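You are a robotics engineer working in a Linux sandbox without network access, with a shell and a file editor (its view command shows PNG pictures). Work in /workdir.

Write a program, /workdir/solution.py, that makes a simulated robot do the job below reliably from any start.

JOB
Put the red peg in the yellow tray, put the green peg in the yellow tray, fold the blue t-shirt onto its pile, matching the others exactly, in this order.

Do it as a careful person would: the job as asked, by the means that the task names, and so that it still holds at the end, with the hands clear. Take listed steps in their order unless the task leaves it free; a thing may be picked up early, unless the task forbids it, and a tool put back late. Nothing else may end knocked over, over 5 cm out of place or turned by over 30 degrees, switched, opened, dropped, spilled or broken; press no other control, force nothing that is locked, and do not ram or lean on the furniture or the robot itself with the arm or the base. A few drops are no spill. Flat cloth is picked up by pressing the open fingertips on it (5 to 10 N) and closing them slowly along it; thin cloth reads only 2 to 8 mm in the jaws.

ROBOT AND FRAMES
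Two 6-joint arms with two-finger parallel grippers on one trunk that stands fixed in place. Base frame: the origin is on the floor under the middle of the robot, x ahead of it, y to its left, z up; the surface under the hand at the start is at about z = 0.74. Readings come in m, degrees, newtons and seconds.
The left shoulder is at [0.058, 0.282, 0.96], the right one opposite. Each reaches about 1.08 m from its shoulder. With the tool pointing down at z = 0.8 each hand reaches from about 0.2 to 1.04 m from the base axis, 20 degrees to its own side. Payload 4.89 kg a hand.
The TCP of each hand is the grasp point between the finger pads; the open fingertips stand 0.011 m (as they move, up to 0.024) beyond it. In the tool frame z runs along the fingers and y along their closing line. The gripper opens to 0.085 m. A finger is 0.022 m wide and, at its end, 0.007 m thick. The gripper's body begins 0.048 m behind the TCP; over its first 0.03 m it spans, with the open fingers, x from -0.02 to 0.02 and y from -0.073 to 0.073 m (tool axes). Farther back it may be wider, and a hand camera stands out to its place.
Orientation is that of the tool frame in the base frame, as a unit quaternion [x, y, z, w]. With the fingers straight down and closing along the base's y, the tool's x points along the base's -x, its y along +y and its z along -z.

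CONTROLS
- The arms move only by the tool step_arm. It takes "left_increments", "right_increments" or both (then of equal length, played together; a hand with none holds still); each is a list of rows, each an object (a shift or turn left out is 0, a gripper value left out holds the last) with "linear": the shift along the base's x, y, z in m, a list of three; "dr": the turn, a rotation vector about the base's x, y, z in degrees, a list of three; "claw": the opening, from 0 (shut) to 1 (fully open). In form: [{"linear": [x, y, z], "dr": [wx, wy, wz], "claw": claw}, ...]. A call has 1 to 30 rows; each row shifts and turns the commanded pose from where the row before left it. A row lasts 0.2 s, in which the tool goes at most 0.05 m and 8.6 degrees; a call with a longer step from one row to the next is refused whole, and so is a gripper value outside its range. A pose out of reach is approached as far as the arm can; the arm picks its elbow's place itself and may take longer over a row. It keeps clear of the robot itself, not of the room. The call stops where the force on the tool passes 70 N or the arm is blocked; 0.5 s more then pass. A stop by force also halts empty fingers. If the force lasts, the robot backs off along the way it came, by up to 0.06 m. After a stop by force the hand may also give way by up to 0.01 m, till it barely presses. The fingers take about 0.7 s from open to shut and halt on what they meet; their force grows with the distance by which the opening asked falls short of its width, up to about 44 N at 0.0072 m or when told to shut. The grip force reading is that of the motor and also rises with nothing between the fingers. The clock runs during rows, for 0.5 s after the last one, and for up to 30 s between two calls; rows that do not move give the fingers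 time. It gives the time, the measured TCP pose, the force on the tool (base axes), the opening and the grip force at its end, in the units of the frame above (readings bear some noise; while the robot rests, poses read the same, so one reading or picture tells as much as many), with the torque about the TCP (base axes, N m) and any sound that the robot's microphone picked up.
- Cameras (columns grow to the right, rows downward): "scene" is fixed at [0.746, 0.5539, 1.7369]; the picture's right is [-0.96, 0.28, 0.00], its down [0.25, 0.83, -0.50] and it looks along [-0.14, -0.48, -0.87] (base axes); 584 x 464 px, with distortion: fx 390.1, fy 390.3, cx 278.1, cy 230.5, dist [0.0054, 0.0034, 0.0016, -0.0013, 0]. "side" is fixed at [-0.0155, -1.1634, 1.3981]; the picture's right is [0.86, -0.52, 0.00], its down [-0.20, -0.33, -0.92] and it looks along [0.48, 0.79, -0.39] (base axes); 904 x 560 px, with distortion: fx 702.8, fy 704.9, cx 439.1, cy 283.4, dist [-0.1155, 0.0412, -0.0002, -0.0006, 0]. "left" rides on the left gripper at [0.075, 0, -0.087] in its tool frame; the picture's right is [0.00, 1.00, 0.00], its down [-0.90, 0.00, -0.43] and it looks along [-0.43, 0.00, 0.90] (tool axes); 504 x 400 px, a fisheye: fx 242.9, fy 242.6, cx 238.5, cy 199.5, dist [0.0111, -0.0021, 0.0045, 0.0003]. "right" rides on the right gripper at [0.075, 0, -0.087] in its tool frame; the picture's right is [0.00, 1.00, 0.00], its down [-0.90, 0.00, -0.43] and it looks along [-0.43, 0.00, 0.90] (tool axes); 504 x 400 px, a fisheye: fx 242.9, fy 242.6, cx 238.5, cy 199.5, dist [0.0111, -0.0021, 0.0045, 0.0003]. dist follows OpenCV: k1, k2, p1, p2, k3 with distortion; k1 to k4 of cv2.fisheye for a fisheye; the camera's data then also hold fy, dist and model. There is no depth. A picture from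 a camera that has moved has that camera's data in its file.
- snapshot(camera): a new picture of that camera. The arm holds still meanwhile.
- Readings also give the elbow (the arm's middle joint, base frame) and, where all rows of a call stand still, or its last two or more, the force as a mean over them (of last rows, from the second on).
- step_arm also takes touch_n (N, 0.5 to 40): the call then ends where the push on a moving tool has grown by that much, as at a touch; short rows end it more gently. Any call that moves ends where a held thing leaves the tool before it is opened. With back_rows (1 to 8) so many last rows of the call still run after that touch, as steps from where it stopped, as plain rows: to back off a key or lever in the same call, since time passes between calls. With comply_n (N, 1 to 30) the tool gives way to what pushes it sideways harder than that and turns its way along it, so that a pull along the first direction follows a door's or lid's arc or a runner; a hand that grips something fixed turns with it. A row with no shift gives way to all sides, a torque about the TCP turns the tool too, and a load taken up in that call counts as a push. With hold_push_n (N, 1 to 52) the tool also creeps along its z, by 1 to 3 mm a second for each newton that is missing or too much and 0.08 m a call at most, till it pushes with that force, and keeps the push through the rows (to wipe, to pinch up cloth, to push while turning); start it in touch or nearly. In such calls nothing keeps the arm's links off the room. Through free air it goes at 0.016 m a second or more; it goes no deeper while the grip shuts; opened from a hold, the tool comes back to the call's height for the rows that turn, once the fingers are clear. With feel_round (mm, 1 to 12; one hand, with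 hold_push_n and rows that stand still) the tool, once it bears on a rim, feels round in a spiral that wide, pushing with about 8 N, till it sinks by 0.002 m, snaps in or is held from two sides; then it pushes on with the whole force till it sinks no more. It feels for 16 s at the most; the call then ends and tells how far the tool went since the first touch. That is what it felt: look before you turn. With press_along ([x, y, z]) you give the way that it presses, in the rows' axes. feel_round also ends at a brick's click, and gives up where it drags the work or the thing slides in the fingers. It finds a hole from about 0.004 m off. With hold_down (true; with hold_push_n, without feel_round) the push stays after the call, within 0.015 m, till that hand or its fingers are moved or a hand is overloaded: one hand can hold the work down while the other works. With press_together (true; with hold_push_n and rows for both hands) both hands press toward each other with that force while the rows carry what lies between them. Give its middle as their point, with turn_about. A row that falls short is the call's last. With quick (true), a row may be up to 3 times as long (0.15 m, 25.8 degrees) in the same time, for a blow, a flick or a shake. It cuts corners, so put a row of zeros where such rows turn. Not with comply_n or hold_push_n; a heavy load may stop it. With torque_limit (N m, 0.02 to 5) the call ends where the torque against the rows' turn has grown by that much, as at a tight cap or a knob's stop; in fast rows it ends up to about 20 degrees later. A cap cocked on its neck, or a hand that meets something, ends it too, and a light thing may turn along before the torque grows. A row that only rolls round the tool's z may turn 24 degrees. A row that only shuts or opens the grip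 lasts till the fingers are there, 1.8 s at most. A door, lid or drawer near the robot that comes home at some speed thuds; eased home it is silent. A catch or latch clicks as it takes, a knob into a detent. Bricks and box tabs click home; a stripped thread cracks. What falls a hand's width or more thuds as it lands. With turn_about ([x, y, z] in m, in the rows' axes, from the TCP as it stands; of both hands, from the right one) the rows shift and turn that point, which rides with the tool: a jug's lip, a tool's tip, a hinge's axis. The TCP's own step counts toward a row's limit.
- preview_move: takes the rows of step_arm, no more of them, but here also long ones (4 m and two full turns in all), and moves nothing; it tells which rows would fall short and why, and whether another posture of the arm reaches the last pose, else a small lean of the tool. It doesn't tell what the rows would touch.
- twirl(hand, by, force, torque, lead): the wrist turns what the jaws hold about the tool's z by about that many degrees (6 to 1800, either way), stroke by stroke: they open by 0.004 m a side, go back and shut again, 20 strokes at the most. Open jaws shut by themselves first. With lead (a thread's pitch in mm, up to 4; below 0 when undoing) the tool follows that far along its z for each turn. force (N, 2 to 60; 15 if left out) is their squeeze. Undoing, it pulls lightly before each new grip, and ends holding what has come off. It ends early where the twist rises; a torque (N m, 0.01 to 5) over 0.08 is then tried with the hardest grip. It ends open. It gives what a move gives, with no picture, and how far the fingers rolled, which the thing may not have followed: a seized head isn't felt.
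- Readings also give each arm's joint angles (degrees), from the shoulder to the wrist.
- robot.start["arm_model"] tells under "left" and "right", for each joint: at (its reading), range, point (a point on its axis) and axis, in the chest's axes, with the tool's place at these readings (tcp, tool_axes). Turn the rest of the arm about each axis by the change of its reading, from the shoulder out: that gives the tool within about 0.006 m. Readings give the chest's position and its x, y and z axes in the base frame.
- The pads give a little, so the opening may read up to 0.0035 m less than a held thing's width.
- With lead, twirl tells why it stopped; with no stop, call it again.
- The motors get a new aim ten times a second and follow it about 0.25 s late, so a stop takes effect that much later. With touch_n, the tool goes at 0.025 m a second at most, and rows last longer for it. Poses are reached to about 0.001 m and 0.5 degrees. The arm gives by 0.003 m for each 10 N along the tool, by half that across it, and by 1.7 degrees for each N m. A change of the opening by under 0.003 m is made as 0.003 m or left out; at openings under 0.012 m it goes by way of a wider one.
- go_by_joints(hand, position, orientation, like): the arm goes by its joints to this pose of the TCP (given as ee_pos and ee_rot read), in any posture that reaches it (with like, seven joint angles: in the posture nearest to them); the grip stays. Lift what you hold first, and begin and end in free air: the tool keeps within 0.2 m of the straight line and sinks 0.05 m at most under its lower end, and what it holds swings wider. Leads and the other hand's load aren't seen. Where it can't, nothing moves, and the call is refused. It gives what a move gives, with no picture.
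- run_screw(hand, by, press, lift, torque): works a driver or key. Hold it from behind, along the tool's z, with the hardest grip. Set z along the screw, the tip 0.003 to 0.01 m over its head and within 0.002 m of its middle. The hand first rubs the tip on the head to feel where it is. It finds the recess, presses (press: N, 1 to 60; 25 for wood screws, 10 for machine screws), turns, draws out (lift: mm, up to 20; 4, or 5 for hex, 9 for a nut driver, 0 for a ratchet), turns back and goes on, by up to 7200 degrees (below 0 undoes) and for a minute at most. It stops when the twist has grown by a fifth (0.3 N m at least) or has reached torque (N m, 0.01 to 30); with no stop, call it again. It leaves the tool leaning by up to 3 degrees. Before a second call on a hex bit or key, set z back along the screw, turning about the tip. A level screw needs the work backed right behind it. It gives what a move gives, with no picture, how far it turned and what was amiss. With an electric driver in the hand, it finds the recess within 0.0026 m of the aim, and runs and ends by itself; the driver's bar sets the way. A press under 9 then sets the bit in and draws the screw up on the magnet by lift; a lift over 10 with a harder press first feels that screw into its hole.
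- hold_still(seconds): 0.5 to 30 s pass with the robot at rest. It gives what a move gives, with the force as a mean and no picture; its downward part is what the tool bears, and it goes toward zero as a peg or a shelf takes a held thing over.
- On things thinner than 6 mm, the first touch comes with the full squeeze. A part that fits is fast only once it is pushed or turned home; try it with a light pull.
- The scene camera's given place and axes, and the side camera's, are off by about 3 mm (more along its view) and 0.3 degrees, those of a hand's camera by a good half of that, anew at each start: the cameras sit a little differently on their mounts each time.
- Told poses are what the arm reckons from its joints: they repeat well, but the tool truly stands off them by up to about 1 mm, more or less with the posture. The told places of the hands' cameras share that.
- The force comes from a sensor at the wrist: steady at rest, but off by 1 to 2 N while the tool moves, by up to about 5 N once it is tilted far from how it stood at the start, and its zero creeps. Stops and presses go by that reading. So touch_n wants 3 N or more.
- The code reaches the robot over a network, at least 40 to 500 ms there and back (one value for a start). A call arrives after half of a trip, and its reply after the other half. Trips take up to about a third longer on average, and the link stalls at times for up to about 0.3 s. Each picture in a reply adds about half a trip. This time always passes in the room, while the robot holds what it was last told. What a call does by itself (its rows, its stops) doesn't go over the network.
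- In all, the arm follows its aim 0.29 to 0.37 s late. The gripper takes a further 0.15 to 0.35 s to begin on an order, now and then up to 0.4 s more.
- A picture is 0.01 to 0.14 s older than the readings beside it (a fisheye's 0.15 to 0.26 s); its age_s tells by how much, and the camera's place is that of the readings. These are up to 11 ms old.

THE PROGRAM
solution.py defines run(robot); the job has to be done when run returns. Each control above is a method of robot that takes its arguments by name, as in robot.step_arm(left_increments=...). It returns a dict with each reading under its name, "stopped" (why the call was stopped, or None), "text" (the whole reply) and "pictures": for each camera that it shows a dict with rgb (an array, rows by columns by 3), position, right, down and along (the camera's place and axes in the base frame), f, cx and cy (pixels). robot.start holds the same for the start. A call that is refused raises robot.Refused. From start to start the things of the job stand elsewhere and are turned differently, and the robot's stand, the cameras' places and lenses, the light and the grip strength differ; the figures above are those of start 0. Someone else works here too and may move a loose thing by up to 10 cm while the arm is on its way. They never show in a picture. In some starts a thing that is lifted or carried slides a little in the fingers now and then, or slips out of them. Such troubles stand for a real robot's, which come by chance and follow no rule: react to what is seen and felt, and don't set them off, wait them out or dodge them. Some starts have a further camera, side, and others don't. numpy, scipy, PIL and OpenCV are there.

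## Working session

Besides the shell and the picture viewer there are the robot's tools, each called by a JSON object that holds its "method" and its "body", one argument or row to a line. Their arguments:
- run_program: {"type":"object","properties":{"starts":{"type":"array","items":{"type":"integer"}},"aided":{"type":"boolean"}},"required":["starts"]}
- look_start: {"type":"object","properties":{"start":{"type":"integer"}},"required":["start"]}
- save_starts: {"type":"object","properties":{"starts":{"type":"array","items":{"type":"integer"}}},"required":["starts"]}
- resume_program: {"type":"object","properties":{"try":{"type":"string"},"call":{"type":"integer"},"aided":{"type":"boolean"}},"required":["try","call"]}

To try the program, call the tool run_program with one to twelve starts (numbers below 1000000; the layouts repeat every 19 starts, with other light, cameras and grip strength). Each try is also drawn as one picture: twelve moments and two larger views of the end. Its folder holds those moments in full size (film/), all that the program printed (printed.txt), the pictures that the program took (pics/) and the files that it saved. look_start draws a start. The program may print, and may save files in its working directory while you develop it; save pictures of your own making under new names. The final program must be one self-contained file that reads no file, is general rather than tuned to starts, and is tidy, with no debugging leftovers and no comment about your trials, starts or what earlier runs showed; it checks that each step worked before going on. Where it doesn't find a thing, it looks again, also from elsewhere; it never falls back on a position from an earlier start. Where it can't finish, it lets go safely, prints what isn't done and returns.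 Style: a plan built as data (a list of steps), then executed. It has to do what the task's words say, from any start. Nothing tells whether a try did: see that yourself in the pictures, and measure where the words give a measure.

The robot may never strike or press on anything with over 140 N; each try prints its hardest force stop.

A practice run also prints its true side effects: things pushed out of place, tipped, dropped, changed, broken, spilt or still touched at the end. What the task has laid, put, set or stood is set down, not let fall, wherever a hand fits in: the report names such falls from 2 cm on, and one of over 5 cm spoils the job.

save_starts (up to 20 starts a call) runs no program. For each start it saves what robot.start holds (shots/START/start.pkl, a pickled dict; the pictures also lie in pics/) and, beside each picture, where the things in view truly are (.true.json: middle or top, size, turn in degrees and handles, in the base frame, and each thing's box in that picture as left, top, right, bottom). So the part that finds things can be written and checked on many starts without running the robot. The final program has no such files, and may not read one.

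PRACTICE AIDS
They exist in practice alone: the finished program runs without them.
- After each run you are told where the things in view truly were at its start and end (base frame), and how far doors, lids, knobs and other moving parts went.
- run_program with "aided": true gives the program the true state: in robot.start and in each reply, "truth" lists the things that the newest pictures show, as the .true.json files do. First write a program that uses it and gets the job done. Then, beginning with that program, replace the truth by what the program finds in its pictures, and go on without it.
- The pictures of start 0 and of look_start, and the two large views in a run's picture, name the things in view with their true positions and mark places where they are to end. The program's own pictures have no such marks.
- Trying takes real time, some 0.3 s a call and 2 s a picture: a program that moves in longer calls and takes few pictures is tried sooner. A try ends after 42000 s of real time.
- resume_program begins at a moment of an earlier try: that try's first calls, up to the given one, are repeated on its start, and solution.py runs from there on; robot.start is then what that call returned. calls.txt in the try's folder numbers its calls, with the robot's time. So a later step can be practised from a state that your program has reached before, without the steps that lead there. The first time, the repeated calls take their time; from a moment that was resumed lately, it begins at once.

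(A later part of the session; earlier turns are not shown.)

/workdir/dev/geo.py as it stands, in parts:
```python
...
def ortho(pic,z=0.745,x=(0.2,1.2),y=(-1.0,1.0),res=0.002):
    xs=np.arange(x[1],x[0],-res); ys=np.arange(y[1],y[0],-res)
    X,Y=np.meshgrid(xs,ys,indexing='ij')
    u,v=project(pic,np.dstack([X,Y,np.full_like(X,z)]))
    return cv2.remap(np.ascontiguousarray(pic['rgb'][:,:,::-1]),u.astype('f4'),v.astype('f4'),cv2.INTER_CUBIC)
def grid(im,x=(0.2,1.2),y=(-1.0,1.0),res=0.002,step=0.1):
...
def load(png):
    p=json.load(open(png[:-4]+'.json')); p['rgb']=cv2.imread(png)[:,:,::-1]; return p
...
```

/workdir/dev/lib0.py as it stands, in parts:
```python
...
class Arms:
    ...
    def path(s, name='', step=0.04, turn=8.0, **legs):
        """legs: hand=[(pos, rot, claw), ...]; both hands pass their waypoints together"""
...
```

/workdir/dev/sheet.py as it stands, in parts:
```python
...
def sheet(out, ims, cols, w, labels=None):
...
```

```bash
cd /workdir; ls -la . dev runs | head -100
```

```text
.:
total 48
drwxr-xr-x  8 agent agent  4096 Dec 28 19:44 .
drwxr-xr-x 22 root  root   4096 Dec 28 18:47 ..
drwxr-xr-x  2 agent agent  4096 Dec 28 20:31 dev
drwxr-xr-x  2 agent agent  4096 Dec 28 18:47 pics
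drwxr-xr-x 27 agent agent  4096 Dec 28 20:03 runs
drwxr-xr-x 21 agent agent  4096 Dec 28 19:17 shots
-rw-r--r--  1 agent agent 11211 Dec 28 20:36 solution.py
drwxr-xr-x  3 agent agent  4096 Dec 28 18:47 start0
drwxr-xr-x  2 agent agent  4096 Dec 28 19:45 tmp

dev:
total 48
drwxr-xr-x 2 agent agent 4096 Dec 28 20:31 .
drwxr-xr-x 8 agent agent 4096 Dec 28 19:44 ..
-rw-r--r-- 1 agent agent 2478 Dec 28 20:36 dry.py
-rw-r--r-- 1 agent agent 1065 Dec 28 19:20 e1.py
-rw-r--r-- 1 agent agent  343 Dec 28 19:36 e2.py
-rw-r--r-- 1 agent agent 5709 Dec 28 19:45 e3.py
-rw-r--r-- 1 agent agent 2001 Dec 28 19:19 geo.py
-rw-r--r-- 1 agent agent 1900 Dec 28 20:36 kin.py
-rw-r--r-- 1 agent agent 3602 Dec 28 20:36 lib0.py
-rw-r--r-- 1 agent agent  693 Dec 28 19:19 montage0.py
-rw-r--r-- 1 agent agent  906 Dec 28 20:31 sheet.py

runs:
total 108
drwxr-xr-x 27 agent agent 4096 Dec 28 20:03 .
drwxr-xr-x  8 agent agent 4096 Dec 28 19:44 ..
drwxr-xr-x  4 agent agent 4096 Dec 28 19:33 002_start0
drwxr-xr-x  4 agent agent 4096 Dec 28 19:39 003_start1
drwxr-xr-x  4 agent agent 4096 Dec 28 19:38 003_start14
drwxr-xr-x  4 agent agent 4096 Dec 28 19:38 003_start17
drwxr-xr-x  4 agent agent 4096 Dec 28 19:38 003_start18
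drwxr-xr-x  4 agent agent 4096 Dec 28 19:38 003_start2
drwxr-xr-x  4 agent agent 4096 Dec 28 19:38 003_start3
drwxr-xr-x  4 agent agent 4096 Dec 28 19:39 003_start4
drwxr-xr-x  4 agent agent 4096 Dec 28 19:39 003_start5
drwxr-xr-x  4 agent agent 4096 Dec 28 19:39 003_start6
drwxr-xr-x  4 agent agent 4096 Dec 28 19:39 003_start7
drwxr-xr-x  4 agent agent 4096 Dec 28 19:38 003_start8
drwxr-xr-x  4 agent agent 4096 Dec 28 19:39 003_start9
drwxr-xr-x  4 agent agent 4096 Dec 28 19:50 004_start0
drwxr-xr-x  4 agent agent 4096 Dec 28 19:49 004_start12
drwxr-xr-x  4 agent agent 4096 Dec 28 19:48 004_start14
drwxr-xr-x  4 agent agent 4096 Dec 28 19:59 004_start4
drwxr-xr-x  4 agent agent 4096 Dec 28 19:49 004_start7
drwxr-xr-x  4 agent agent 4096 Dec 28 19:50 004_start9
drwxr-xr-x  4 agent agent 4096 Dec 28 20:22 005_start0
drwxr-xr-x  4 agent agent 4096 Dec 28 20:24 005_start12
drwxr-xr-x  4 agent agent 4096 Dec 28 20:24 005_start14
drwxr-xr-x  4 agent agent 4096 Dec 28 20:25 005_start4
drwxr-xr-x  4 agent agent 4096 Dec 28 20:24 005_start7
drwxr-xr-x  4 agent agent 4096 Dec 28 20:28 005_start9
```

```bash
cd /workdir; cat dev/lib0.py dev/kin.py dev/e3.py; cat dev/dry.py dev/geo.py dev/sheet.py
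```

```text
import numpy as np, cv2, time
from scipy.spatial.transform import Rotation as Rot
DOWN = Rot.from_quat([0, 1, 0, 0])
def tool(yaw=0.0, tilt=0.0, toward=0.0):
    """fingers down, closing along base y turned by yaw; tips leaned by tilt toward the heading `toward`"""
    a = np.radians(toward)
    lean = Rot.from_rotvec(np.radians(tilt) * np.array([np.sin(a), -np.cos(a), 0]))
    return lean * Rot.from_euler('z', yaw, degrees=True) * DOWN
def log(*a):
    with open('log.txt','a') as f: print(*a,file=f)
class Arms:
    def __init__(s, robot):
        s.r = robot; s.last = robot.start; s.sync()
    def sync(s):
        s.pos = {h: np.array(s.last[h + '_ee_pos']) for h in ('left', 'right')}
        s.rot = {h: Rot.from_quat(s.last[h + '_ee_rot']) for h in ('left', 'right')}
    def call(s, name='', **kw):
        globals()['LAST'] = name
        t = time.time(); s.last = s.r.step_arm(**kw); s.show(name, t)
        return s.last
    def show(s, name, t):
        l = s.last
        log(f"[{name}] t={l['t']:.1f} wall={time.time()-t:.1f} stop={l['stopped']} pics={list(l.get('pictures',{}))}")
        for h in ('left', 'right'):
            log('    ', h[0], l[h + '_ee_pos'], 'F', l[h + '_ft_force'], 'w', l[h + '_grip_width'], 'ff', l[h + '_finger_force'])
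        for th in l.get('truth', []) or []:
            if isinstance(th, dict) and th.get('name') == 'blue t-shirt': log('     T', th['own_corners'], th['neck'], th['lies_open'], th['top_z'], th['corners'])
    def path(s, name='', step=0.04, turn=8.0, **legs):
        """legs: hand=[(pos, rot, claw), ...]; both hands pass their waypoints together"""
        opts = {k: legs.pop(k) for k in list(legs) if k not in ('left', 'right')}
        rows = {h: [] for h in legs}
        p = {h: s.pos[h] for h in legs}; q = {h: s.rot[h] for h in legs}
        for i in range(len(next(iter(legs.values())))):
            d = {}; n = 1
            for h in legs:
                w = tuple(legs[h][i]) + (None,) * 3
                tp = p[h] if w[0] is None else np.array(w[0], float); tq = q[h] if w[1] is None else w[1]
                d[h] = (tp - p[h], np.degrees((tq * q[h].inv()).as_rotvec()), w[2]); p[h], q[h] = tp, tq
                n = max(n, int(np.ceil(np.linalg.norm(d[h][0]) / step - 1e-6)), int(np.ceil(np.linalg.norm(d[h][1]) / turn - 1e-6)))
            for h in legs:
                for k in range(n):
                    row = {'linear': (d[h][0] / n).tolist(), 'dr': (d[h][1] / n).tolist()}
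                    if d[h][2] is not None: row['claw'] = d[h][2]
                    rows[h].append(row)
        n = len(next(iter(rows.values())))
        for k in range(0, n, 30):
            s.call(name, **{h + '_increments': rows[h][k:k + 30] for h in legs}, **opts)
            if s.last['stopped']:
                s.sync(); return s.last
        s.pos.update(p); s.rot.update(q)
        if max(np.linalg.norm(p[h] - s.last[h + '_ee_pos']) for h in legs) > 0.012:
            log('   SHORT', {h: (p[h] - s.last[h + '_ee_pos']).round(3) for h in legs}, s.last['text'].split('chest axes')[-1][50:]); s.sync()
        return s.last
    def go(s, name='', **kw):
        return s.path(name, **{k: ([v] if k in ('left', 'right') else v) for k, v in kw.items()})
    def snap(s, *cams):
        for c in cams:
            r = s.r.snapshot(camera=c)
        s.seen = r; log('   snap', cams)
        for th in r.get('truth', []) or []:
            if isinstance(th, dict) and th.get('name') == 'blue t-shirt': log('     T', th['own_corners'], th['neck'], th['lies_open'], th['top_z'], th['corners'])
        return r['pictures'][c]
def chain(hand, pos, rot):
    m = 1.0 if hand == 'left' else -1.0
    R = rot.as_matrix(); z = R[:, 2]; base = np.array([0.06, 0.42 * m, 0.96]); pos = np.asarray(pos, float)
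    w = pos - 0.242 * z - base
    r = np.hypot(w[0], w[1])
    head = np.arctan2(w[1], w[0]) + m * np.arcsin(min(0.134 / r, 1))
    out = np.array([np.cos(head), np.sin(head), 0]); lat = np.array([-out[1], out[0], 0])
    a = np.cross(z, lat); a /= np.linalg.norm(a)
    v = w - 0.1 * a; d = np.hypot(v @ out, v[2]); use = d / 0.817
    el = np.arccos(np.clip((d * d - 0.425 ** 2 - 0.392 ** 2) / (2 * 0.425 * 0.392), -1, 1))
    sh = np.arctan2(v @ out, v[2]) - np.arctan2(0.392 * np.sin(el), 0.425 + 0.392 * np.cos(el))
    w1 = sh + el - np.arctan2(-a[2], a @ out)
    w2 = np.arccos(-m * z @ lat)
    w3 = -m * np.arctan2(R[:, 1] @ a, -R[:, 0] @ a)
    inn = -m * lat; E = base + 0.425 * (np.sin(sh) * out + np.cos(sh) * np.array([0, 0, 1.0])); V = base + v; W = base + w
    caps = [(base, base + 0.16 * inn, 0.062), (base + 0.138 * inn, E + 0.138 * inn, 0.052), (E + 0.15 * inn, E + 0.01 * inn, 0.06),
            (E + 0.007 * inn, V - 0.127 * inn, 0.042), (V - 0.15 * inn, V, 0.042), (V - 0.025 * a, W, 0.042), (W - 0.025 * z, pos - 0.09 * z, 0.045),
            (pos - 0.09 * z, pos, 0.025), (pos - 0.1 * z, pos - 0.095 * z + 0.085 * R[:, 0], 0.025)]
    return np.degrees([-m * head, sh, el, w1, w2, w3]), use, caps
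def joints(hand, pos, rot):
    return chain(hand, pos, rot)[:2]
def beads(caps):
    t = np.linspace(0, 1, 12)[:, None]
    return np.vstack([a + t * (b - a) for a, b, r in caps]), np.repeat([c[2] for c in caps], 12)
def clearance(L, R):
    p, r = beads(chain('left', *L)[2]); q, s = beads(chain('right', *R)[2])
    d = np.linalg.norm(p[:, None] - q[None], axis=2) - r[:, None] - s[None]
    i, j = np.unravel_index(d.argmin(), d.shape)
    return d.min(), (i // 12, j // 12), (p[:, 1] + r).max()
def thing(r, name):
    return [t for t in r['truth'] if t['name'] == name][0]
def dirv(deg): return np.array([np.cos(np.radians(deg)), np.sin(np.radians(deg))])
def P(xy, z): return np.array([xy[0], xy[1], z])
def run(robot):
    a = Arms(robot)
    sh = thing(robot.start, 'blue t-shirt'); tray = thing(robot.start, 'peg tray')['top']
    X0, YL = tray[0] - 0.48, tray[1] + 1.19
    V = {0.5833: 0, 0.4187: 1, 0.6528: 2, 0.6709: 3, 0.614: 4, 0.6293: 5}[robot.start['left_ee_pos'][0]]
    N = np.array(sh['neck'][:2]); d = np.array(sh['own_corners'][3][:2]) - N
    up = np.degrees(np.arctan2(d[1], d[0])) - 109.7
    at = lambda s, u: N + u * dirv(up) + s * dirv(up + 90)
    sl, sr = [(0.215, -0.075), (0.215, -0.075), (0.215, -0.075), (0.335, -0.165), (0.215, -0.075), (0.215, -0.075)][V], \
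             [(-0.143, -0.04), (-0.143, -0.04), (-0.185, -0.06), (-0.15, -0.043), None, (-0.143, -0.04)][V]
    yl = yr = up
    if V == 1: yl, yr = up + 90 - 30, up - 90 + 20
    if V == 4: yl = up + 70
    pl = at(*sl)
    pr = at(*sr) if sr else np.array(sh['own_corners'][0][:2]) + 0.025 * dirv(up + 80)
    span = np.hypot(sl[0] - sr[0], sl[1] - sr[1]) if sr else 0.58
    w0 = 0.47
    def pinch(mode, **h):
        k = lambda f: {n + '_increments': f for n in h}
        if mode == 'a':
            a.path('down', **{n: [(P(p, 0.772),)] for n, p in h.items()})
            a.call('press', **k([{}] * 3 + [{'claw': 0.3}, {'claw': 0.15}, {'claw': 0.0}]), hold_push_n=7); a.sync()
        else:
            a.path('down', **{n: [(P(p, 0.775),), (P(p, 0.767),), (P(p, 0.7625),)] for n, p in h.items()})
            if mode == 'b': rows = [{'claw': c, 'linear': [0, 0, 0.0004]} for c in (0.38, 0.29, 0.2, 0.11)] + [{'claw': 0.0}]
            if mode == 'c': rows = [{'claw': 0.0}]
            a.call('shut', **k(rows))
    if V == 4:
        a.go('above', left=(P(pl, 0.82), tool(yl), w0), right=(P(pr + [0, -0.2], 0.95), tool(0), 0.35))
        pinch('b', left=pl)
        a.go('aside', left=(P(pl + [0.0, 0.02], 0.78),))
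        a.go('above', right=(P(pr, 0.83), tool(-10, 0, 90), 0.35))
        a.snap('right')
        a.go('down', right=(P(pr, 0.785),))
        a.call('press', right_increments=[{}] * 3 + [{'claw': 0.15}, {'claw': 0.0}], hold_push_n=6); a.sync()
    else:
        a.go('above', left=(P(pl, 0.82), tool(yl), w0), right=(P(pr, 0.82), tool(yr), w0))
        a.snap('left', 'right')
        pinch('bbcaac'[V], left=pl, right=pr)
    a.snap('left', 'right')
    half = (span - 0.055) / 2 if V != 1 else span / 2 - 0.01
    def pair(c, z, head, lean=0, toward=0, hf=None):
        hf = hf or half; v = dirv(head + 90) * hf
        L = (P(np.array(c) + v, z), tool(yl - up + head, lean, toward)); R = (P(np.array(c) - v, z), tool(yr - up + head, lean, toward))
        log('   use', joints('left', *L[:2])[1].round(2), joints('right', *R[:2])[1].round(2))
        return L, R
    def move(name, *wps, **kw):
        a.path(name, left=[w[0] for w in wps], right=[w[1] for w in wps], **kw)
    mid = (pl + pr) / 2
    if V == 4:
        up = 0; yl = 90; yr = -10
        move('lift', ((P(pl, 0.9),), (P(pr + [0, -0.05], 0.92),)), pair([0.55, 0.05], 1.15, 0, hf=0.22), pair([X0 - 0.05, 0.1], 1.38, 0, 20, hf=0.28), step=0.05)
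        a.snap('scene', 'side')
        move('lay', pair([X0 - 0.05, 0.1], 1.15, 0, 20, hf=0.28), pair([X0 + 0.2, 0.1], 0.9, 0, 20, hf=0.28), pair([X0 + 0.52, 0.1], 0.78, 0, 20, hf=0.28))
    else:
        c0 = [[0.55, 0.1], [0.55, 0.0], [0.65, -0.1], [0.65, 0.1], 0, [0.48, 0.0]][V]
        move('lift', pair(mid - 0.1 * dirv(up), 0.95, up), pair(c0, 1.5, 0, 50), step=0.05)
        a.snap('scene', 'side', 'left')
        if V in (0, 1, 2, 3):
            z = lambda dx, dz: {'linear': [dx, 0, dz]}
            rows = [z(0, -0.14), z(0, 0), z(0, 0.14), z(0, 0)] * 2 if V % 2 == 0 else [z(0.1, 0), z(-0.1, 0)] * 2 + [z(0, 0)] * 3
            a.call('shake', left_increments=rows, right_increments=rows, quick=True)
            a.snap('scene', 'side')
        if V == 0:
            move('lay', pair([X0 + 0.2, 0.33], 1.47, -65, 65, 35), pair([X0 + 0.2, 0.33], 1.42, -65, 65, 35), pair([X0 + 0.42, -0.15], 0.85, -65, 25, -30), pair([X0 + 0.43, -0.18], 0.775, -65, 25, -30))
        if V == 1:
            move('lay', pair([X0 - 0.04, 0.0], 1.5, 0, 50), pair([X0 - 0.04, 0.0], 1.25, 0, 20), pair([X0 + 0.35, 0.0], 0.95, 0, 20), pair([X0 + 0.66, 0.0], 0.775, 0, 35))
        if V == 2:
            move('lay', pair([X0 + 0.18, -0.14], 1.46, -70, 70, -25), pair([X0 + 0.18, -0.14], 1.42, -70, 70, -25), pair([X0 + 0.2, 0.3], 0.85, -85, 20, 30), pair([X0 + 0.2, 0.36], 0.775, -85, 20, 30))
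        if V == 3:
            move('lay', pair([0.9, 0.05], 1.5, 0, 70), pair([0.93, 0.05], 1.42, 0, 70), pair([X0 + 0.1, 0.05], 0.82, 0, 10), pair([X0 + 0.05, 0.05], 0.775, 0, 10))
        if V == 5:
            z = lambda dx, dz: {'linear': [dx, 0, dz]}
            rows = [z(0.15, 0)] * 2
            a.call('swing', left_increments=rows, right_increments=rows, quick=True)
            for k in range(12): a.snap('side')
            a.sync()
            move('back', pair([0.4, 0.0], 1.45, 0, 45))
            rows = [z(0.14, -0.03)] * 3 + [z(0, -0.12), z(-0.05, -0.14), z(-0.07, -0.12), z(-0.07, -0.12), z(-0.07, -0.06), z(-0.07, -0.02)]
            a.call('fling', left_increments=rows, right_increments=rows, quick=True); a.sync()
    a.snap('scene', 'side')
    a.call('open', left_increments=[{'claw': 0.5}], right_increments=[{'claw': 0.5}])
    a.path('up', left=[(a.pos['left'] + [0, 0, 0.1], None, 1.0), ([0.62, 0.3, 1.25], tool(0))], right=[(a.pos['right'] + [0, 0, 0.1], None, 1.0), ([0.62, -0.15, 1.25], tool(0))], step=0.05)
    a.snap('left', 'right', 'scene', 'side')
"""dry run: a fake robot that only integrates the rows and checks reach"""
import sys, pickle, json, numpy as np, importlib.util, os
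from scipy.spatial.transform import Rotation as Rot
src=open('/workdir/solution.py').read(); os.chdir('/workdir/tmp'); G={'DRY':True}; exec(src,G)
class Fake:
    class Refused(Exception): pass
    def __init__(s,k):
        s.start=pickle.load(open(f'/workdir/shots/{k}/start.pkl','rb')); tr={}
        for c in ('scene','side','left','right'):
            for t in json.load(open(f'/workdir/shots/{k}/pics/000_{c}.true.json'))['things']: tr[(t['name'],t.get('centre',[0])[-1])]=t
        s.start['truth']=list(tr.values()); s.s=dict(s.start); s.n=0; s.YL=[t for t in s.start['truth'] if t['name']=='peg tray'][0]['top'][1]+1.19
    def step_arm(s,**kw):
        r=dict(s.s); k=3 if kw.get('quick') else 1; H=('left','right')
        p={h:np.array(r[h+'_ee_pos']) for h in H}; q={h:Rot.from_quat(r[h+'_ee_rot']) for h in H}
        n=max(len(kw.get(h+'_increments',[])) for h in H); J={h:[] for h in H}; U={h:0 for h in H}; C=[]
        for i in range(n):
            for h in H:
                row=kw[h+'_increments'][i] if h+'_increments' in kw else {}
                l=np.array(row.get('linear',[0,0,0])); d=np.array(row.get('dr',[0,0,0]))
                assert np.linalg.norm(l)<=0.05*k+1e-9 and np.linalg.norm(d)<=8.6*k+1e-9,(l,d)
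                p[h]=p[h]+l; q[h]=Rot.from_rotvec(np.radians(d))*q[h]; j,u=G['joints'](h,p[h],q[h]); U[h]=max(U[h],u); J[h].append(j)
            C.append(G['clearance']((p['left'],q['left']),(p['right'],q['right'])))
        msg=''
        for h in H:
            r[h+'_ee_pos']=p[h].tolist(); r[h+'_ee_rot']=q[h].as_quat().tolist()
            j=np.array(J[h]); lo=np.array([-170,-95,2,-66,15,-170]); hi=np.array([170,112,158,273,165,170])
            if U[h]>0.985 or (j<lo).any() or (j>hi).any(): msg+=f' {h} use {U[h]:.2f} {j.min(0).round()} {j.max(0).round()}'
        c=min(C,key=lambda c:c[0]); y=max(c[2] for c in C)
        if c[0]<0.05: msg+=f' clear {c[0]:.3f} {int(c[1][0]),int(c[1][1])}'
        if y>s.YL-0.02: msg+=f' wall {y-s.YL:.3f}'
        r['t']+=0.2*n+0.7; s.n+=1
        if msg: print('  call',s.n,G.get('LAST',''),msg)
        s.s=r; return r
    def snapshot(s,camera): s.s['t']+=0.15; s.n+=1; return s.s
    def hold_still(s,seconds): s.s['t']+=seconds; s.n+=1; return s.s
for k in sys.argv[1:]:
    f=Fake(int(k)); print('start',k); G['run'](f); print('  t',round(f.s['t'],1))
import numpy as np, cv2, json, pickle
def project(pic, P):
    P=np.asarray(P,float); d=P-np.asarray(pic['position'])
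    x=d@np.asarray(pic['right']); y=d@np.asarray(pic['down']); z=d@np.asarray(pic['along'])
    k=np.asarray(pic.get('dist',np.zeros(5))); fy=pic.get('fy',pic['f'])
    if pic.get('model')=='fisheye':
        r=np.hypot(x,y); th=np.arctan2(r,z); t2=th*th
        s=th*(1+t2*(k[0]+t2*(k[1]+t2*(k[2]+t2*k[3]))))/np.maximum(r,1e-9)
        u,v=x*s,y*s; ok=th<1.2
    else:
        zz=np.maximum(z,1e-3); a,b=x/zz,y/zz; r2=a*a+b*b; g=1+r2*(k[0]+r2*(k[1]+r2*k[4]))
        u=a*g+2*k[2]*a*b+k[3]*(r2+2*a*a); v=b*g+k[2]*(r2+2*b*b)+2*k[3]*a*b; ok=(z>0.01)&(r2<1.3)
    return np.where(ok,u*pic['f']+pic['cx'],-1e3), np.where(ok,v*fy+pic['cy'],-1e3)
def ortho(pic,z=0.745,x=(0.2,1.2),y=(-1.0,1.0),res=0.002):
    xs=np.arange(x[1],x[0],-res); ys=np.arange(y[1],y[0],-res)
    X,Y=np.meshgrid(xs,ys,indexing='ij')
    u,v=project(pic,np.dstack([X,Y,np.full_like(X,z)]))
    return cv2.remap(np.ascontiguousarray(pic['rgb'][:,:,::-1]),u.astype('f4'),v.astype('f4'),cv2.INTER_CUBIC)
def grid(im,x=(0.2,1.2),y=(-1.0,1.0),res=0.002,step=0.1):
    im=im.copy(); ov=im.copy()
    for a in np.arange(np.ceil(x[0]/step)*step,x[1],step):
        r=int(round((x[1]-a)/res)); cv2.line(ov,(0,r),(im.shape[1],r),(255,255,255),1)
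    for b in np.arange(np.ceil(y[0]/step)*step,y[1],step):
        c=int(round((y[1]-b)/res)); cv2.line(ov,(c,0),(c,im.shape[0]),(255,255,255),1)
    im=cv2.addWeighted(im,0.75,ov,0.25,0)
    for a in np.arange(np.ceil(x[0]/step)*step,x[1],step):
        r=int(round((x[1]-a)/res)); cv2.putText(im,'%.1f'%a,(2,r-2),0,0.4,(0,255,255),1)
    for b in np.arange(np.ceil(y[0]/step)*step,y[1],step):
        c=int(round((y[1]-b)/res)); cv2.putText(im,'%.1f'%b,(c+2,12),0,0.4,(0,255,255),1)
    return im
def load(png):
    p=json.load(open(png[:-4]+'.json')); p['rgb']=cv2.imread(png)[:,:,::-1]; return p
def start(s): return pickle.load(open(f'/workdir/shots/{s}/start.pkl','rb'))
"""sheet.py out cols width file... : contact sheet"""
import sys, cv2, numpy as np
def sheet(out, ims, cols, w, labels=None):
    t=[]
    h=int(w*ims[0].shape[0]/ims[0].shape[1])
    for i,im in enumerate(ims):
        k=min(w/im.shape[1],h/im.shape[0]); r=cv2.resize(im,None,fx=k,fy=k,interpolation=cv2.INTER_AREA if k<1 else cv2.INTER_CUBIC)[:h,:w]
        c=np.zeros((h,w,3),'u1'); c[:r.shape[0],:r.shape[1]]=r
        if labels: cv2.putText(c,labels[i],(3,h-5),0,0.45,(0,0,0),3); cv2.putText(c,labels[i],(3,h-5),0,0.45,(0,255,255),1)
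        t.append(c)
    while len(t)%cols: t.append(t[0]*0)
    cv2.imwrite(out,np.vstack([np.hstack(t[i:i+cols]) for i in range(0,len(t),cols)]))
if __name__=='__main__':
    f=sys.argv[4:]; sheet(sys.argv[1],[cv2.imread(x) for x in f],int(sys.argv[2]),int(sys.argv[3]),[x.replace('runs/','').replace('/pics','').replace('start','s').replace('.png','') for x in f])
```

```bash
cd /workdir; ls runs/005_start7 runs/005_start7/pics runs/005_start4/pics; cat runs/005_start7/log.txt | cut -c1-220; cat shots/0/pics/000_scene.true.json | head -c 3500
```

```text
runs/005_start4/pics:
000_left.json
000_left.png
000_right.json
000_right.png
000_scene.json
000_scene.png
000_side.json
000_side.png
007_right.json
007_right.png
011_left.json
011_left.png
012_right.json
012_right.png
014_scene.json
014_scene.png
015_side.json
015_side.png
018_scene.json
018_scene.png
019_side.json
019_side.png
023_left.json
023_left.png
024_right.json
024_right.png
025_scene.json
025_scene.png
026_side.json
026_side.png

runs/005_start7:
calls.txt
film
film.png
log.txt
pics
printed.txt
solution.py

runs/005_start7/pics:
000_left.json
000_left.png
000_right.json
000_right.png
000_scene.json
000_scene.png
000_side.json
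000_side.png
002_left.json
002_left.png
003_right.json
003_right.png
007_left.json
007_left.png
008_right.json
008_right.png
011_scene.json
011_scene.png
012_side.json
012_side.png
013_left.json
013_left.png
015_scene.json
015_scene.png
016_side.json
016_side.png
020_scene.json
020_scene.png
021_side.json
021_side.png
024_left.json
024_left.png
026_right.json
026_right.png
027_scene.json
027_scene.png
028_side.json
028_side.png
[above] t=3.9 wall=12.0 stop=None pics=[]
     l [0.6493, 0.068, 0.8198] F [0.0, 0.6, -0.2] w 0.0397 ff 0.1
     r [0.6915, -0.289, 0.8204] F [0.1, 0.4, -0.5] w 0.0399 ff 0.1
     T [[0.597, -0.13, 0.767], [0.557, -0.012, 0.75], [0.621, -0.214, 0.771], [0.593, 0.215, 0.741]] [0.729, -0.145, 0.742] 0.44 0.796 [[0.583, 0.224, 0.741], [0.404, 0.096, 0.751], [0.47, -0.335, 0.771], [0.69, -0.352, 
   snap ('left', 'right')
     T [[0.597, -0.13, 0.767], [0.557, -0.012, 0.75], [0.621, -0.214, 0.771], [0.593, 0.215, 0.741]] [0.729, -0.145, 0.742] 0.44 0.796 [[0.583, 0.224, 0.741], [0.404, 0.096, 0.751], [0.47, -0.335, 0.771], [0.69, -0.352, 
[down] t=5.5 wall=50.9 stop=None pics=[]
     l [0.6502, 0.0684, 0.7653] F [-0.6, 0.5, 4.7] w 0.0397 ff 0.2
     r [0.6916, -0.2885, 0.7649] F [-0.7, -0.2, 4.1] w 0.0403 ff 0.0
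     T [[0.597, -0.13, 0.767], [0.557, -0.012, 0.75], [0.621, -0.214, 0.771], [0.593, 0.215, 0.741]] [0.729, -0.145, 0.742] 0.44 0.796 [[0.583, 0.224, 0.741], [0.404, 0.096, 0.751], [0.47, -0.335, 0.771], [0.69, -0.352, 
[shut] t=9.0 wall=241.9 stop=None pics=[]
     l [0.6504, 0.0677, 0.7671] F [0.3, -0.6, 5.9] w 0.0032 ff 33.0
     r [0.6921, -0.2883, 0.7664] F [0.0, 0.1, 4.6] w 0.0032 ff 32.1
     T [[0.599, -0.129, 0.767], [0.557, -0.012, 0.75], [0.626, -0.211, 0.772], [0.616, 0.206, 0.741]] [0.724, -0.145, 0.742] 0.42 0.796 [[0.597, 0.226, 0.742], [0.412, 0.103, 0.75], [0.484, -0.342, 0.771], [0.706, -0.342
   snap ('left', 'right')
     T [[0.599, -0.129, 0.767], [0.557, -0.012, 0.75], [0.626, -0.211, 0.772], [0.616, 0.206, 0.741]] [0.724, -0.145, 0.742] 0.42 0.796 [[0.597, 0.226, 0.742], [0.412, 0.103, 0.75], [0.484, -0.342, 0.771], [0.706, -0.342
   use 0.68 0.58
   use 0.85 0.85
[lift] t=13.2 wall=234.1 stop=None pics=[]
     l [0.5495, 0.1696, 1.5021] F [-1.3, 1.8, -1.5] w 0.0032 ff 32.7
     r [0.5496, -0.17, 1.5012] F [-2.0, 1.0, -3.1] w 0.0032 ff 32.0
     T [[0.572, 0.231, 0.9], [0.558, -0.18, 0.85], [0.522, -0.168, 1.283], [0.553, 0.23, 1.376]] [0.613, -0.04, 1.456] 0.12 1.506 [[0.626, 0.212, 1.336], [0.553, 0.23, 1.376], [0.551, -0.213, 1.245], [0.625, -0.201, 1.21
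   snap ('scene', 'side', 'left')
     T [[0.545, 0.232, 0.9], [0.583, -0.193, 0.851], [0.527, -0.174, 1.281], [0.555, 0.229, 1.376]] [0.614, -0.04, 1.457] 0.12 1.506 [[0.621, 0.215, 1.339], [0.532, 0.228, 0.902], [0.557, -0.221, 1.246], [0.63, -0.198, 1
[shake] t=16.3 wall=124.2 stop=None pics=[]
     l [0.5484, 0.1697, 1.5025] F [-1.0, 1.4, -1.2] w 0.0032 ff 32.5
     r [0.5487, -0.1696, 1.5017] F [-1.9, 0.9, -3.2] w 0.0032 ff 32.6
     T [[0.557, 0.247, 0.901], [0.571, -0.199, 0.848], [0.556, -0.186, 1.278], [0.561, 0.221, 1.371]] [0.606, -0.039, 1.455] 0.11 1.504 [[0.579, 0.241, 0.901], [0.547, 0.237, 0.901], [0.551, -0.231, 1.248], [0.576, -0.23
   snap ('scene', 'side')
     T [[0.54, 0.243, 0.9], [0.541, -0.195, 0.849], [0.551, -0.187, 1.278], [0.562, 0.224, 1.372]] [0.609, -0.039, 1.458] 0.12 1.505 [[0.61, 0.211, 1.34], [0.54, 0.243, 0.9], [0.553, -0.234, 1.249], [0.577, -0.237, 1.241
   use 0.79 0.79
   use 0.63 0.63
   use 0.65 0.65
   use 0.93 0.93
[lay] t=24.2 wall=331.9 stop=None pics=[]
     l [0.8366, 0.1693, 0.8733] F [-1.4, 0.6, -0.6] w 0.0032 ff 33.1
     r [0.8374, -0.1698, 0.8734] F [-1.4, 0.7, -1.9] w 0.0032 ff 32.0
     T [[0.326, 0.261, 0.688], [0.312, -0.192, 0.631], [0.693, -0.25, 0.759], [0.823, 0.236, 0.747]] [0.884, -0.039, 0.814] 0.72 0.867 [[0.326, 0.261, 0.688], [0.312, -0.192, 0.631], [0.849, -0.203, 0.843], [0.848, 0.215
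[lay] t=26.1 wall=89.1 stop=None pics=[]
     l [1.0089, 0.1692, 0.7768] F [-1.5, 1.1, 0.0] w 0.0032 ff 32.7
     r [1.0094, -0.1703, 0.7763] F [-2.0, 0.5, -1.8] w 0.0032 ff 32.5
     T [[0.448, 0.271, 0.749], [0.39, -0.194, 0.742], [0.837, -0.278, 0.755], [0.919, 0.234, 0.753]] [1.054, -0.037, 0.743] 0.85 0.776 [[0.448, 0.271, 0.749], [0.39, -0.194, 0.742], [1.023, -0.205, 0.75], [1.024, 0.216, 
   snap ('scene', 'side')
     T [[0.448, 0.271, 0.749], [0.39, -0.194, 0.742], [0.837, -0.277, 0.755], [0.919, 0.234, 0.753]] [1.054, -0.037, 0.743] 0.85 0.776 [[0.448, 0.271, 0.749], [0.39, -0.194, 0.742], [1.023, -0.205, 0.75], [1.024, 0.217, 
[open] t=27.7 wall=67.1 stop=None pics=[]
     l [1.0089, 0.1696, 0.7773] F [-0.5, 0.8, 1.3] w 0.042 ff 0.1
     r [1.009, -0.1701, 0.7769] F [-1.3, 0.2, -0.8] w 0.0428 ff 0.0
     T [[0.448, 0.271, 0.749], [0.39, -0.194, 0.742], [0.839, -0.285, 0.749], [0.916, 0.236, 0.751]] [1.059, -0.035, 0.743] 0.86 0.768 [[0.448, 0.271, 0.749], [0.39, -0.194, 0.742], [1.028, -0.203, 0.741], [1.041, 0.204,
[up] t=31.1 wall=37.4 stop=None pics=[]
     l [0.6184, 0.2987, 1.2507] F [0.5, 0.4, -0.5] w 0.0848 ff 0.1
     r [0.619, -0.1495, 1.2506] F [0.2, 0.1, -0.2] w 0.0853 ff 0.1
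     T [[0.448, 0.271, 0.749], [0.39, -0.194, 0.742], [0.839, -0.285, 0.749], [0.916, 0.235, 0.751]] [1.059, -0.035, 0.743] 0.86 0.768 [[0.448, 0.271, 0.749], [0.39, -0.194, 0.742], [1.031, -0.203, 0.742], [1.043, 0.204,
   snap ('left', 'right', 'scene', 'side')
     T [[0.448, 0.271, 0.749], [0.39, -0.194, 0.742], [0.839, -0.285, 0.749], [0.916, 0.235, 0.751]] [1.059, -0.035, 0.743] 0.86 0.768 [[0.448, 0.271, 0.749], [0.39, -0.194, 0.742], [1.031, -0.203, 0.742], [1.043, 0.204,
{"time_s": 0.0, "things": [{"name": "red peg", "centre": [0.707, 0.401, 0.748], "size": [0.074, 0.021, 0.016], "yaw": 88.0, "tilt": 0, "foot_top_z": [0.74, 0.756], "box": [270, 360, 285, 393]}, {"name": "peg tray", "top": [0.78, -0.44, 0.744], "size": [0.12, 0.1], "yaw": -90.0}, {"name": "green peg", "centre": [0.77, 0.426, 0.748], "size": [0.074, 0.021, 0.016], "yaw": 123.0, "tilt": 0, "foot_top_z": [0.74, 0.756], "box": [241, 383, 268, 410]}, {"name": "blue t-shirt", "centre": [0.582, 0.017, 0.749], "corners": [[0.539, 0.346, 0.741], [0.384, 0.19, 0.751], [0.52, -0.224, 0.771], [0.74, -0.204, 0.75]], "top_z": 0.796, "own_corners": [[0.611, -0.001, 0.767], [0.553, 0.109, 0.75], [0.649, -0.08, 0.771], [0.55, 0.338, 0.741]], "lies_open": 0.43, "neck": [0.744, 0.006, 0.742], "box": [209, 155, 368, 336]}, {"name": "folded blue t-shirt", "centre": [0.514, -0.444, 0.769], "size": [0.286, 0.372, 0.02], "yaw": -88.0, "tilt": 0, "foot_top_z": [0.76, 0.779], "box": [206, 75, 322, 149]}, {"name": "folded blue t-shirt", "centre": [0.532, -0.449, 0.749], "size": [0.286, 0.372, 0.02], "yaw": -91.0, "tilt": 0, "foot_top_z": [0.736, 0.762], "box": [205, 110, 319, 151]}]}
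```

View /workdir/start0/pics/000_scene.png

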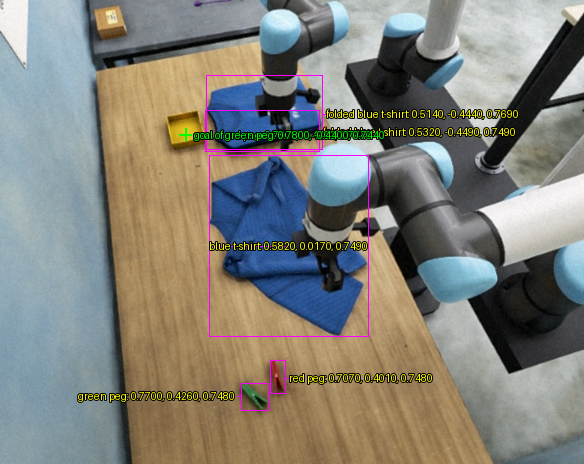

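```bash
cd /workdir; cat > tmp/v1.py <<'E'
import sys; sys.path.insert(0,'dev')
from geo import *; from sheet import sheet
import glob
def both(d, idx=None, x=(0.2,1.25), y=(-0.8,0.8), res=0.002):
    L=sorted(glob.glob(d+'/pics/*_left.png'))[-1]; R=sorted(glob.glob(d+'/pics/*_right.png'))[-1]
    a=ortho(load(L),x=x,y=y,res=res); b=ortho(load(R),x=x,y=y,res=res)
    pl=load(L)['position'][1]; pr=load(R)['position'][1]; c=int((y[1]-(pl+pr)/2)/res)
    a[:,c:]=b[:,c:]
    return grid(a,x,y,res)
sheet('tmp/a.png',[both('runs/005_start7'),both('runs/005_start4')],1,800)
E
python3 tmp/v1.py; ls runs/002_start0/pics runs/003_start1/pics
```

```text
runs/002_start0/pics:
000_left.json
000_left.png
000_right.json
000_right.png
000_scene.json
000_scene.png
000_side.json
000_side.png
002_right.json
002_right.png
004_right.json
004_right.png
007_right.json
007_right.png
009_right.json
009_right.png
012_left.json
012_left.png
016_left.json
016_left.png
018_left.json
018_left.png
019_side.json
019_side.png
020_scene.json
020_scene.png
022_left.json
022_left.png
023_side.json
023_side.png
024_scene.json
024_scene.png
026_left.json
026_left.png
027_side.json
027_side.png
028_scene.json
028_scene.png

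runs/003_start1/pics:
000_left.json
000_left.png
000_right.json
000_right.png
000_scene.json
000_scene.png
000_side.json
000_side.png
002_left.json
002_left.png
003_right.json
003_right.png
006_left.json
006_left.png
007_right.json
007_right.png
```

View /workdir/tmp/a.png

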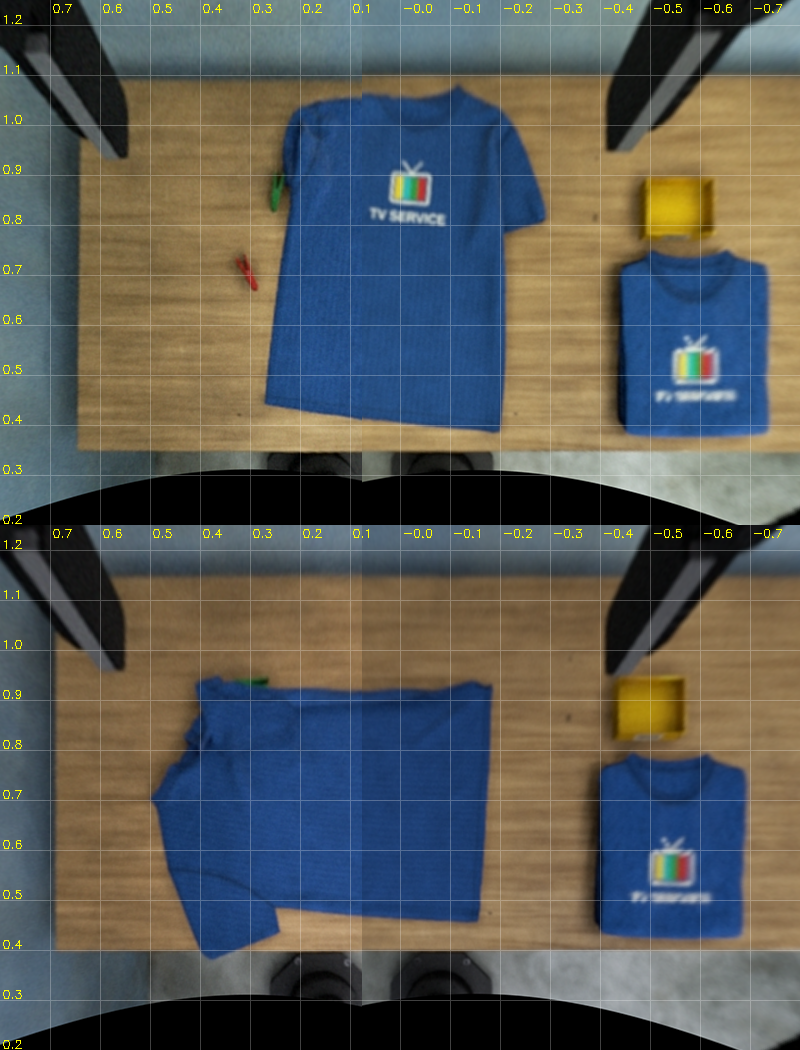

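```bash
cd /workdir; cat > tmp/v2.py <<'E'
import sys; sys.path.insert(0,'dev')
from geo import *; from sheet import sheet
import glob
def both(L,R, x=(0.15,1.25), y=(-0.9,0.9), res=0.003):
    a=ortho(load(L),x=x,y=y,res=res); b=ortho(load(R),x=x,y=y,res=res)
    pl=load(L)['position'][1]; pr=load(R)['position'][1]; c=int((y[1]-(pl+pr)/2)/res)
    a[:,c:]=b[:,c:]
    return grid(a,x,y,res)
ks=[1,2,3,4,5,6,7,8,9,14,17,18]
sheet('tmp/a.png',[both(f'runs/003_start{k}/pics/002_left.png',f'runs/003_start{k}/pics/003_right.png') for k in ks],3,600,[str(k) for k in ks])
E
python3 tmp/v2.py
```

```text
(no output)
```

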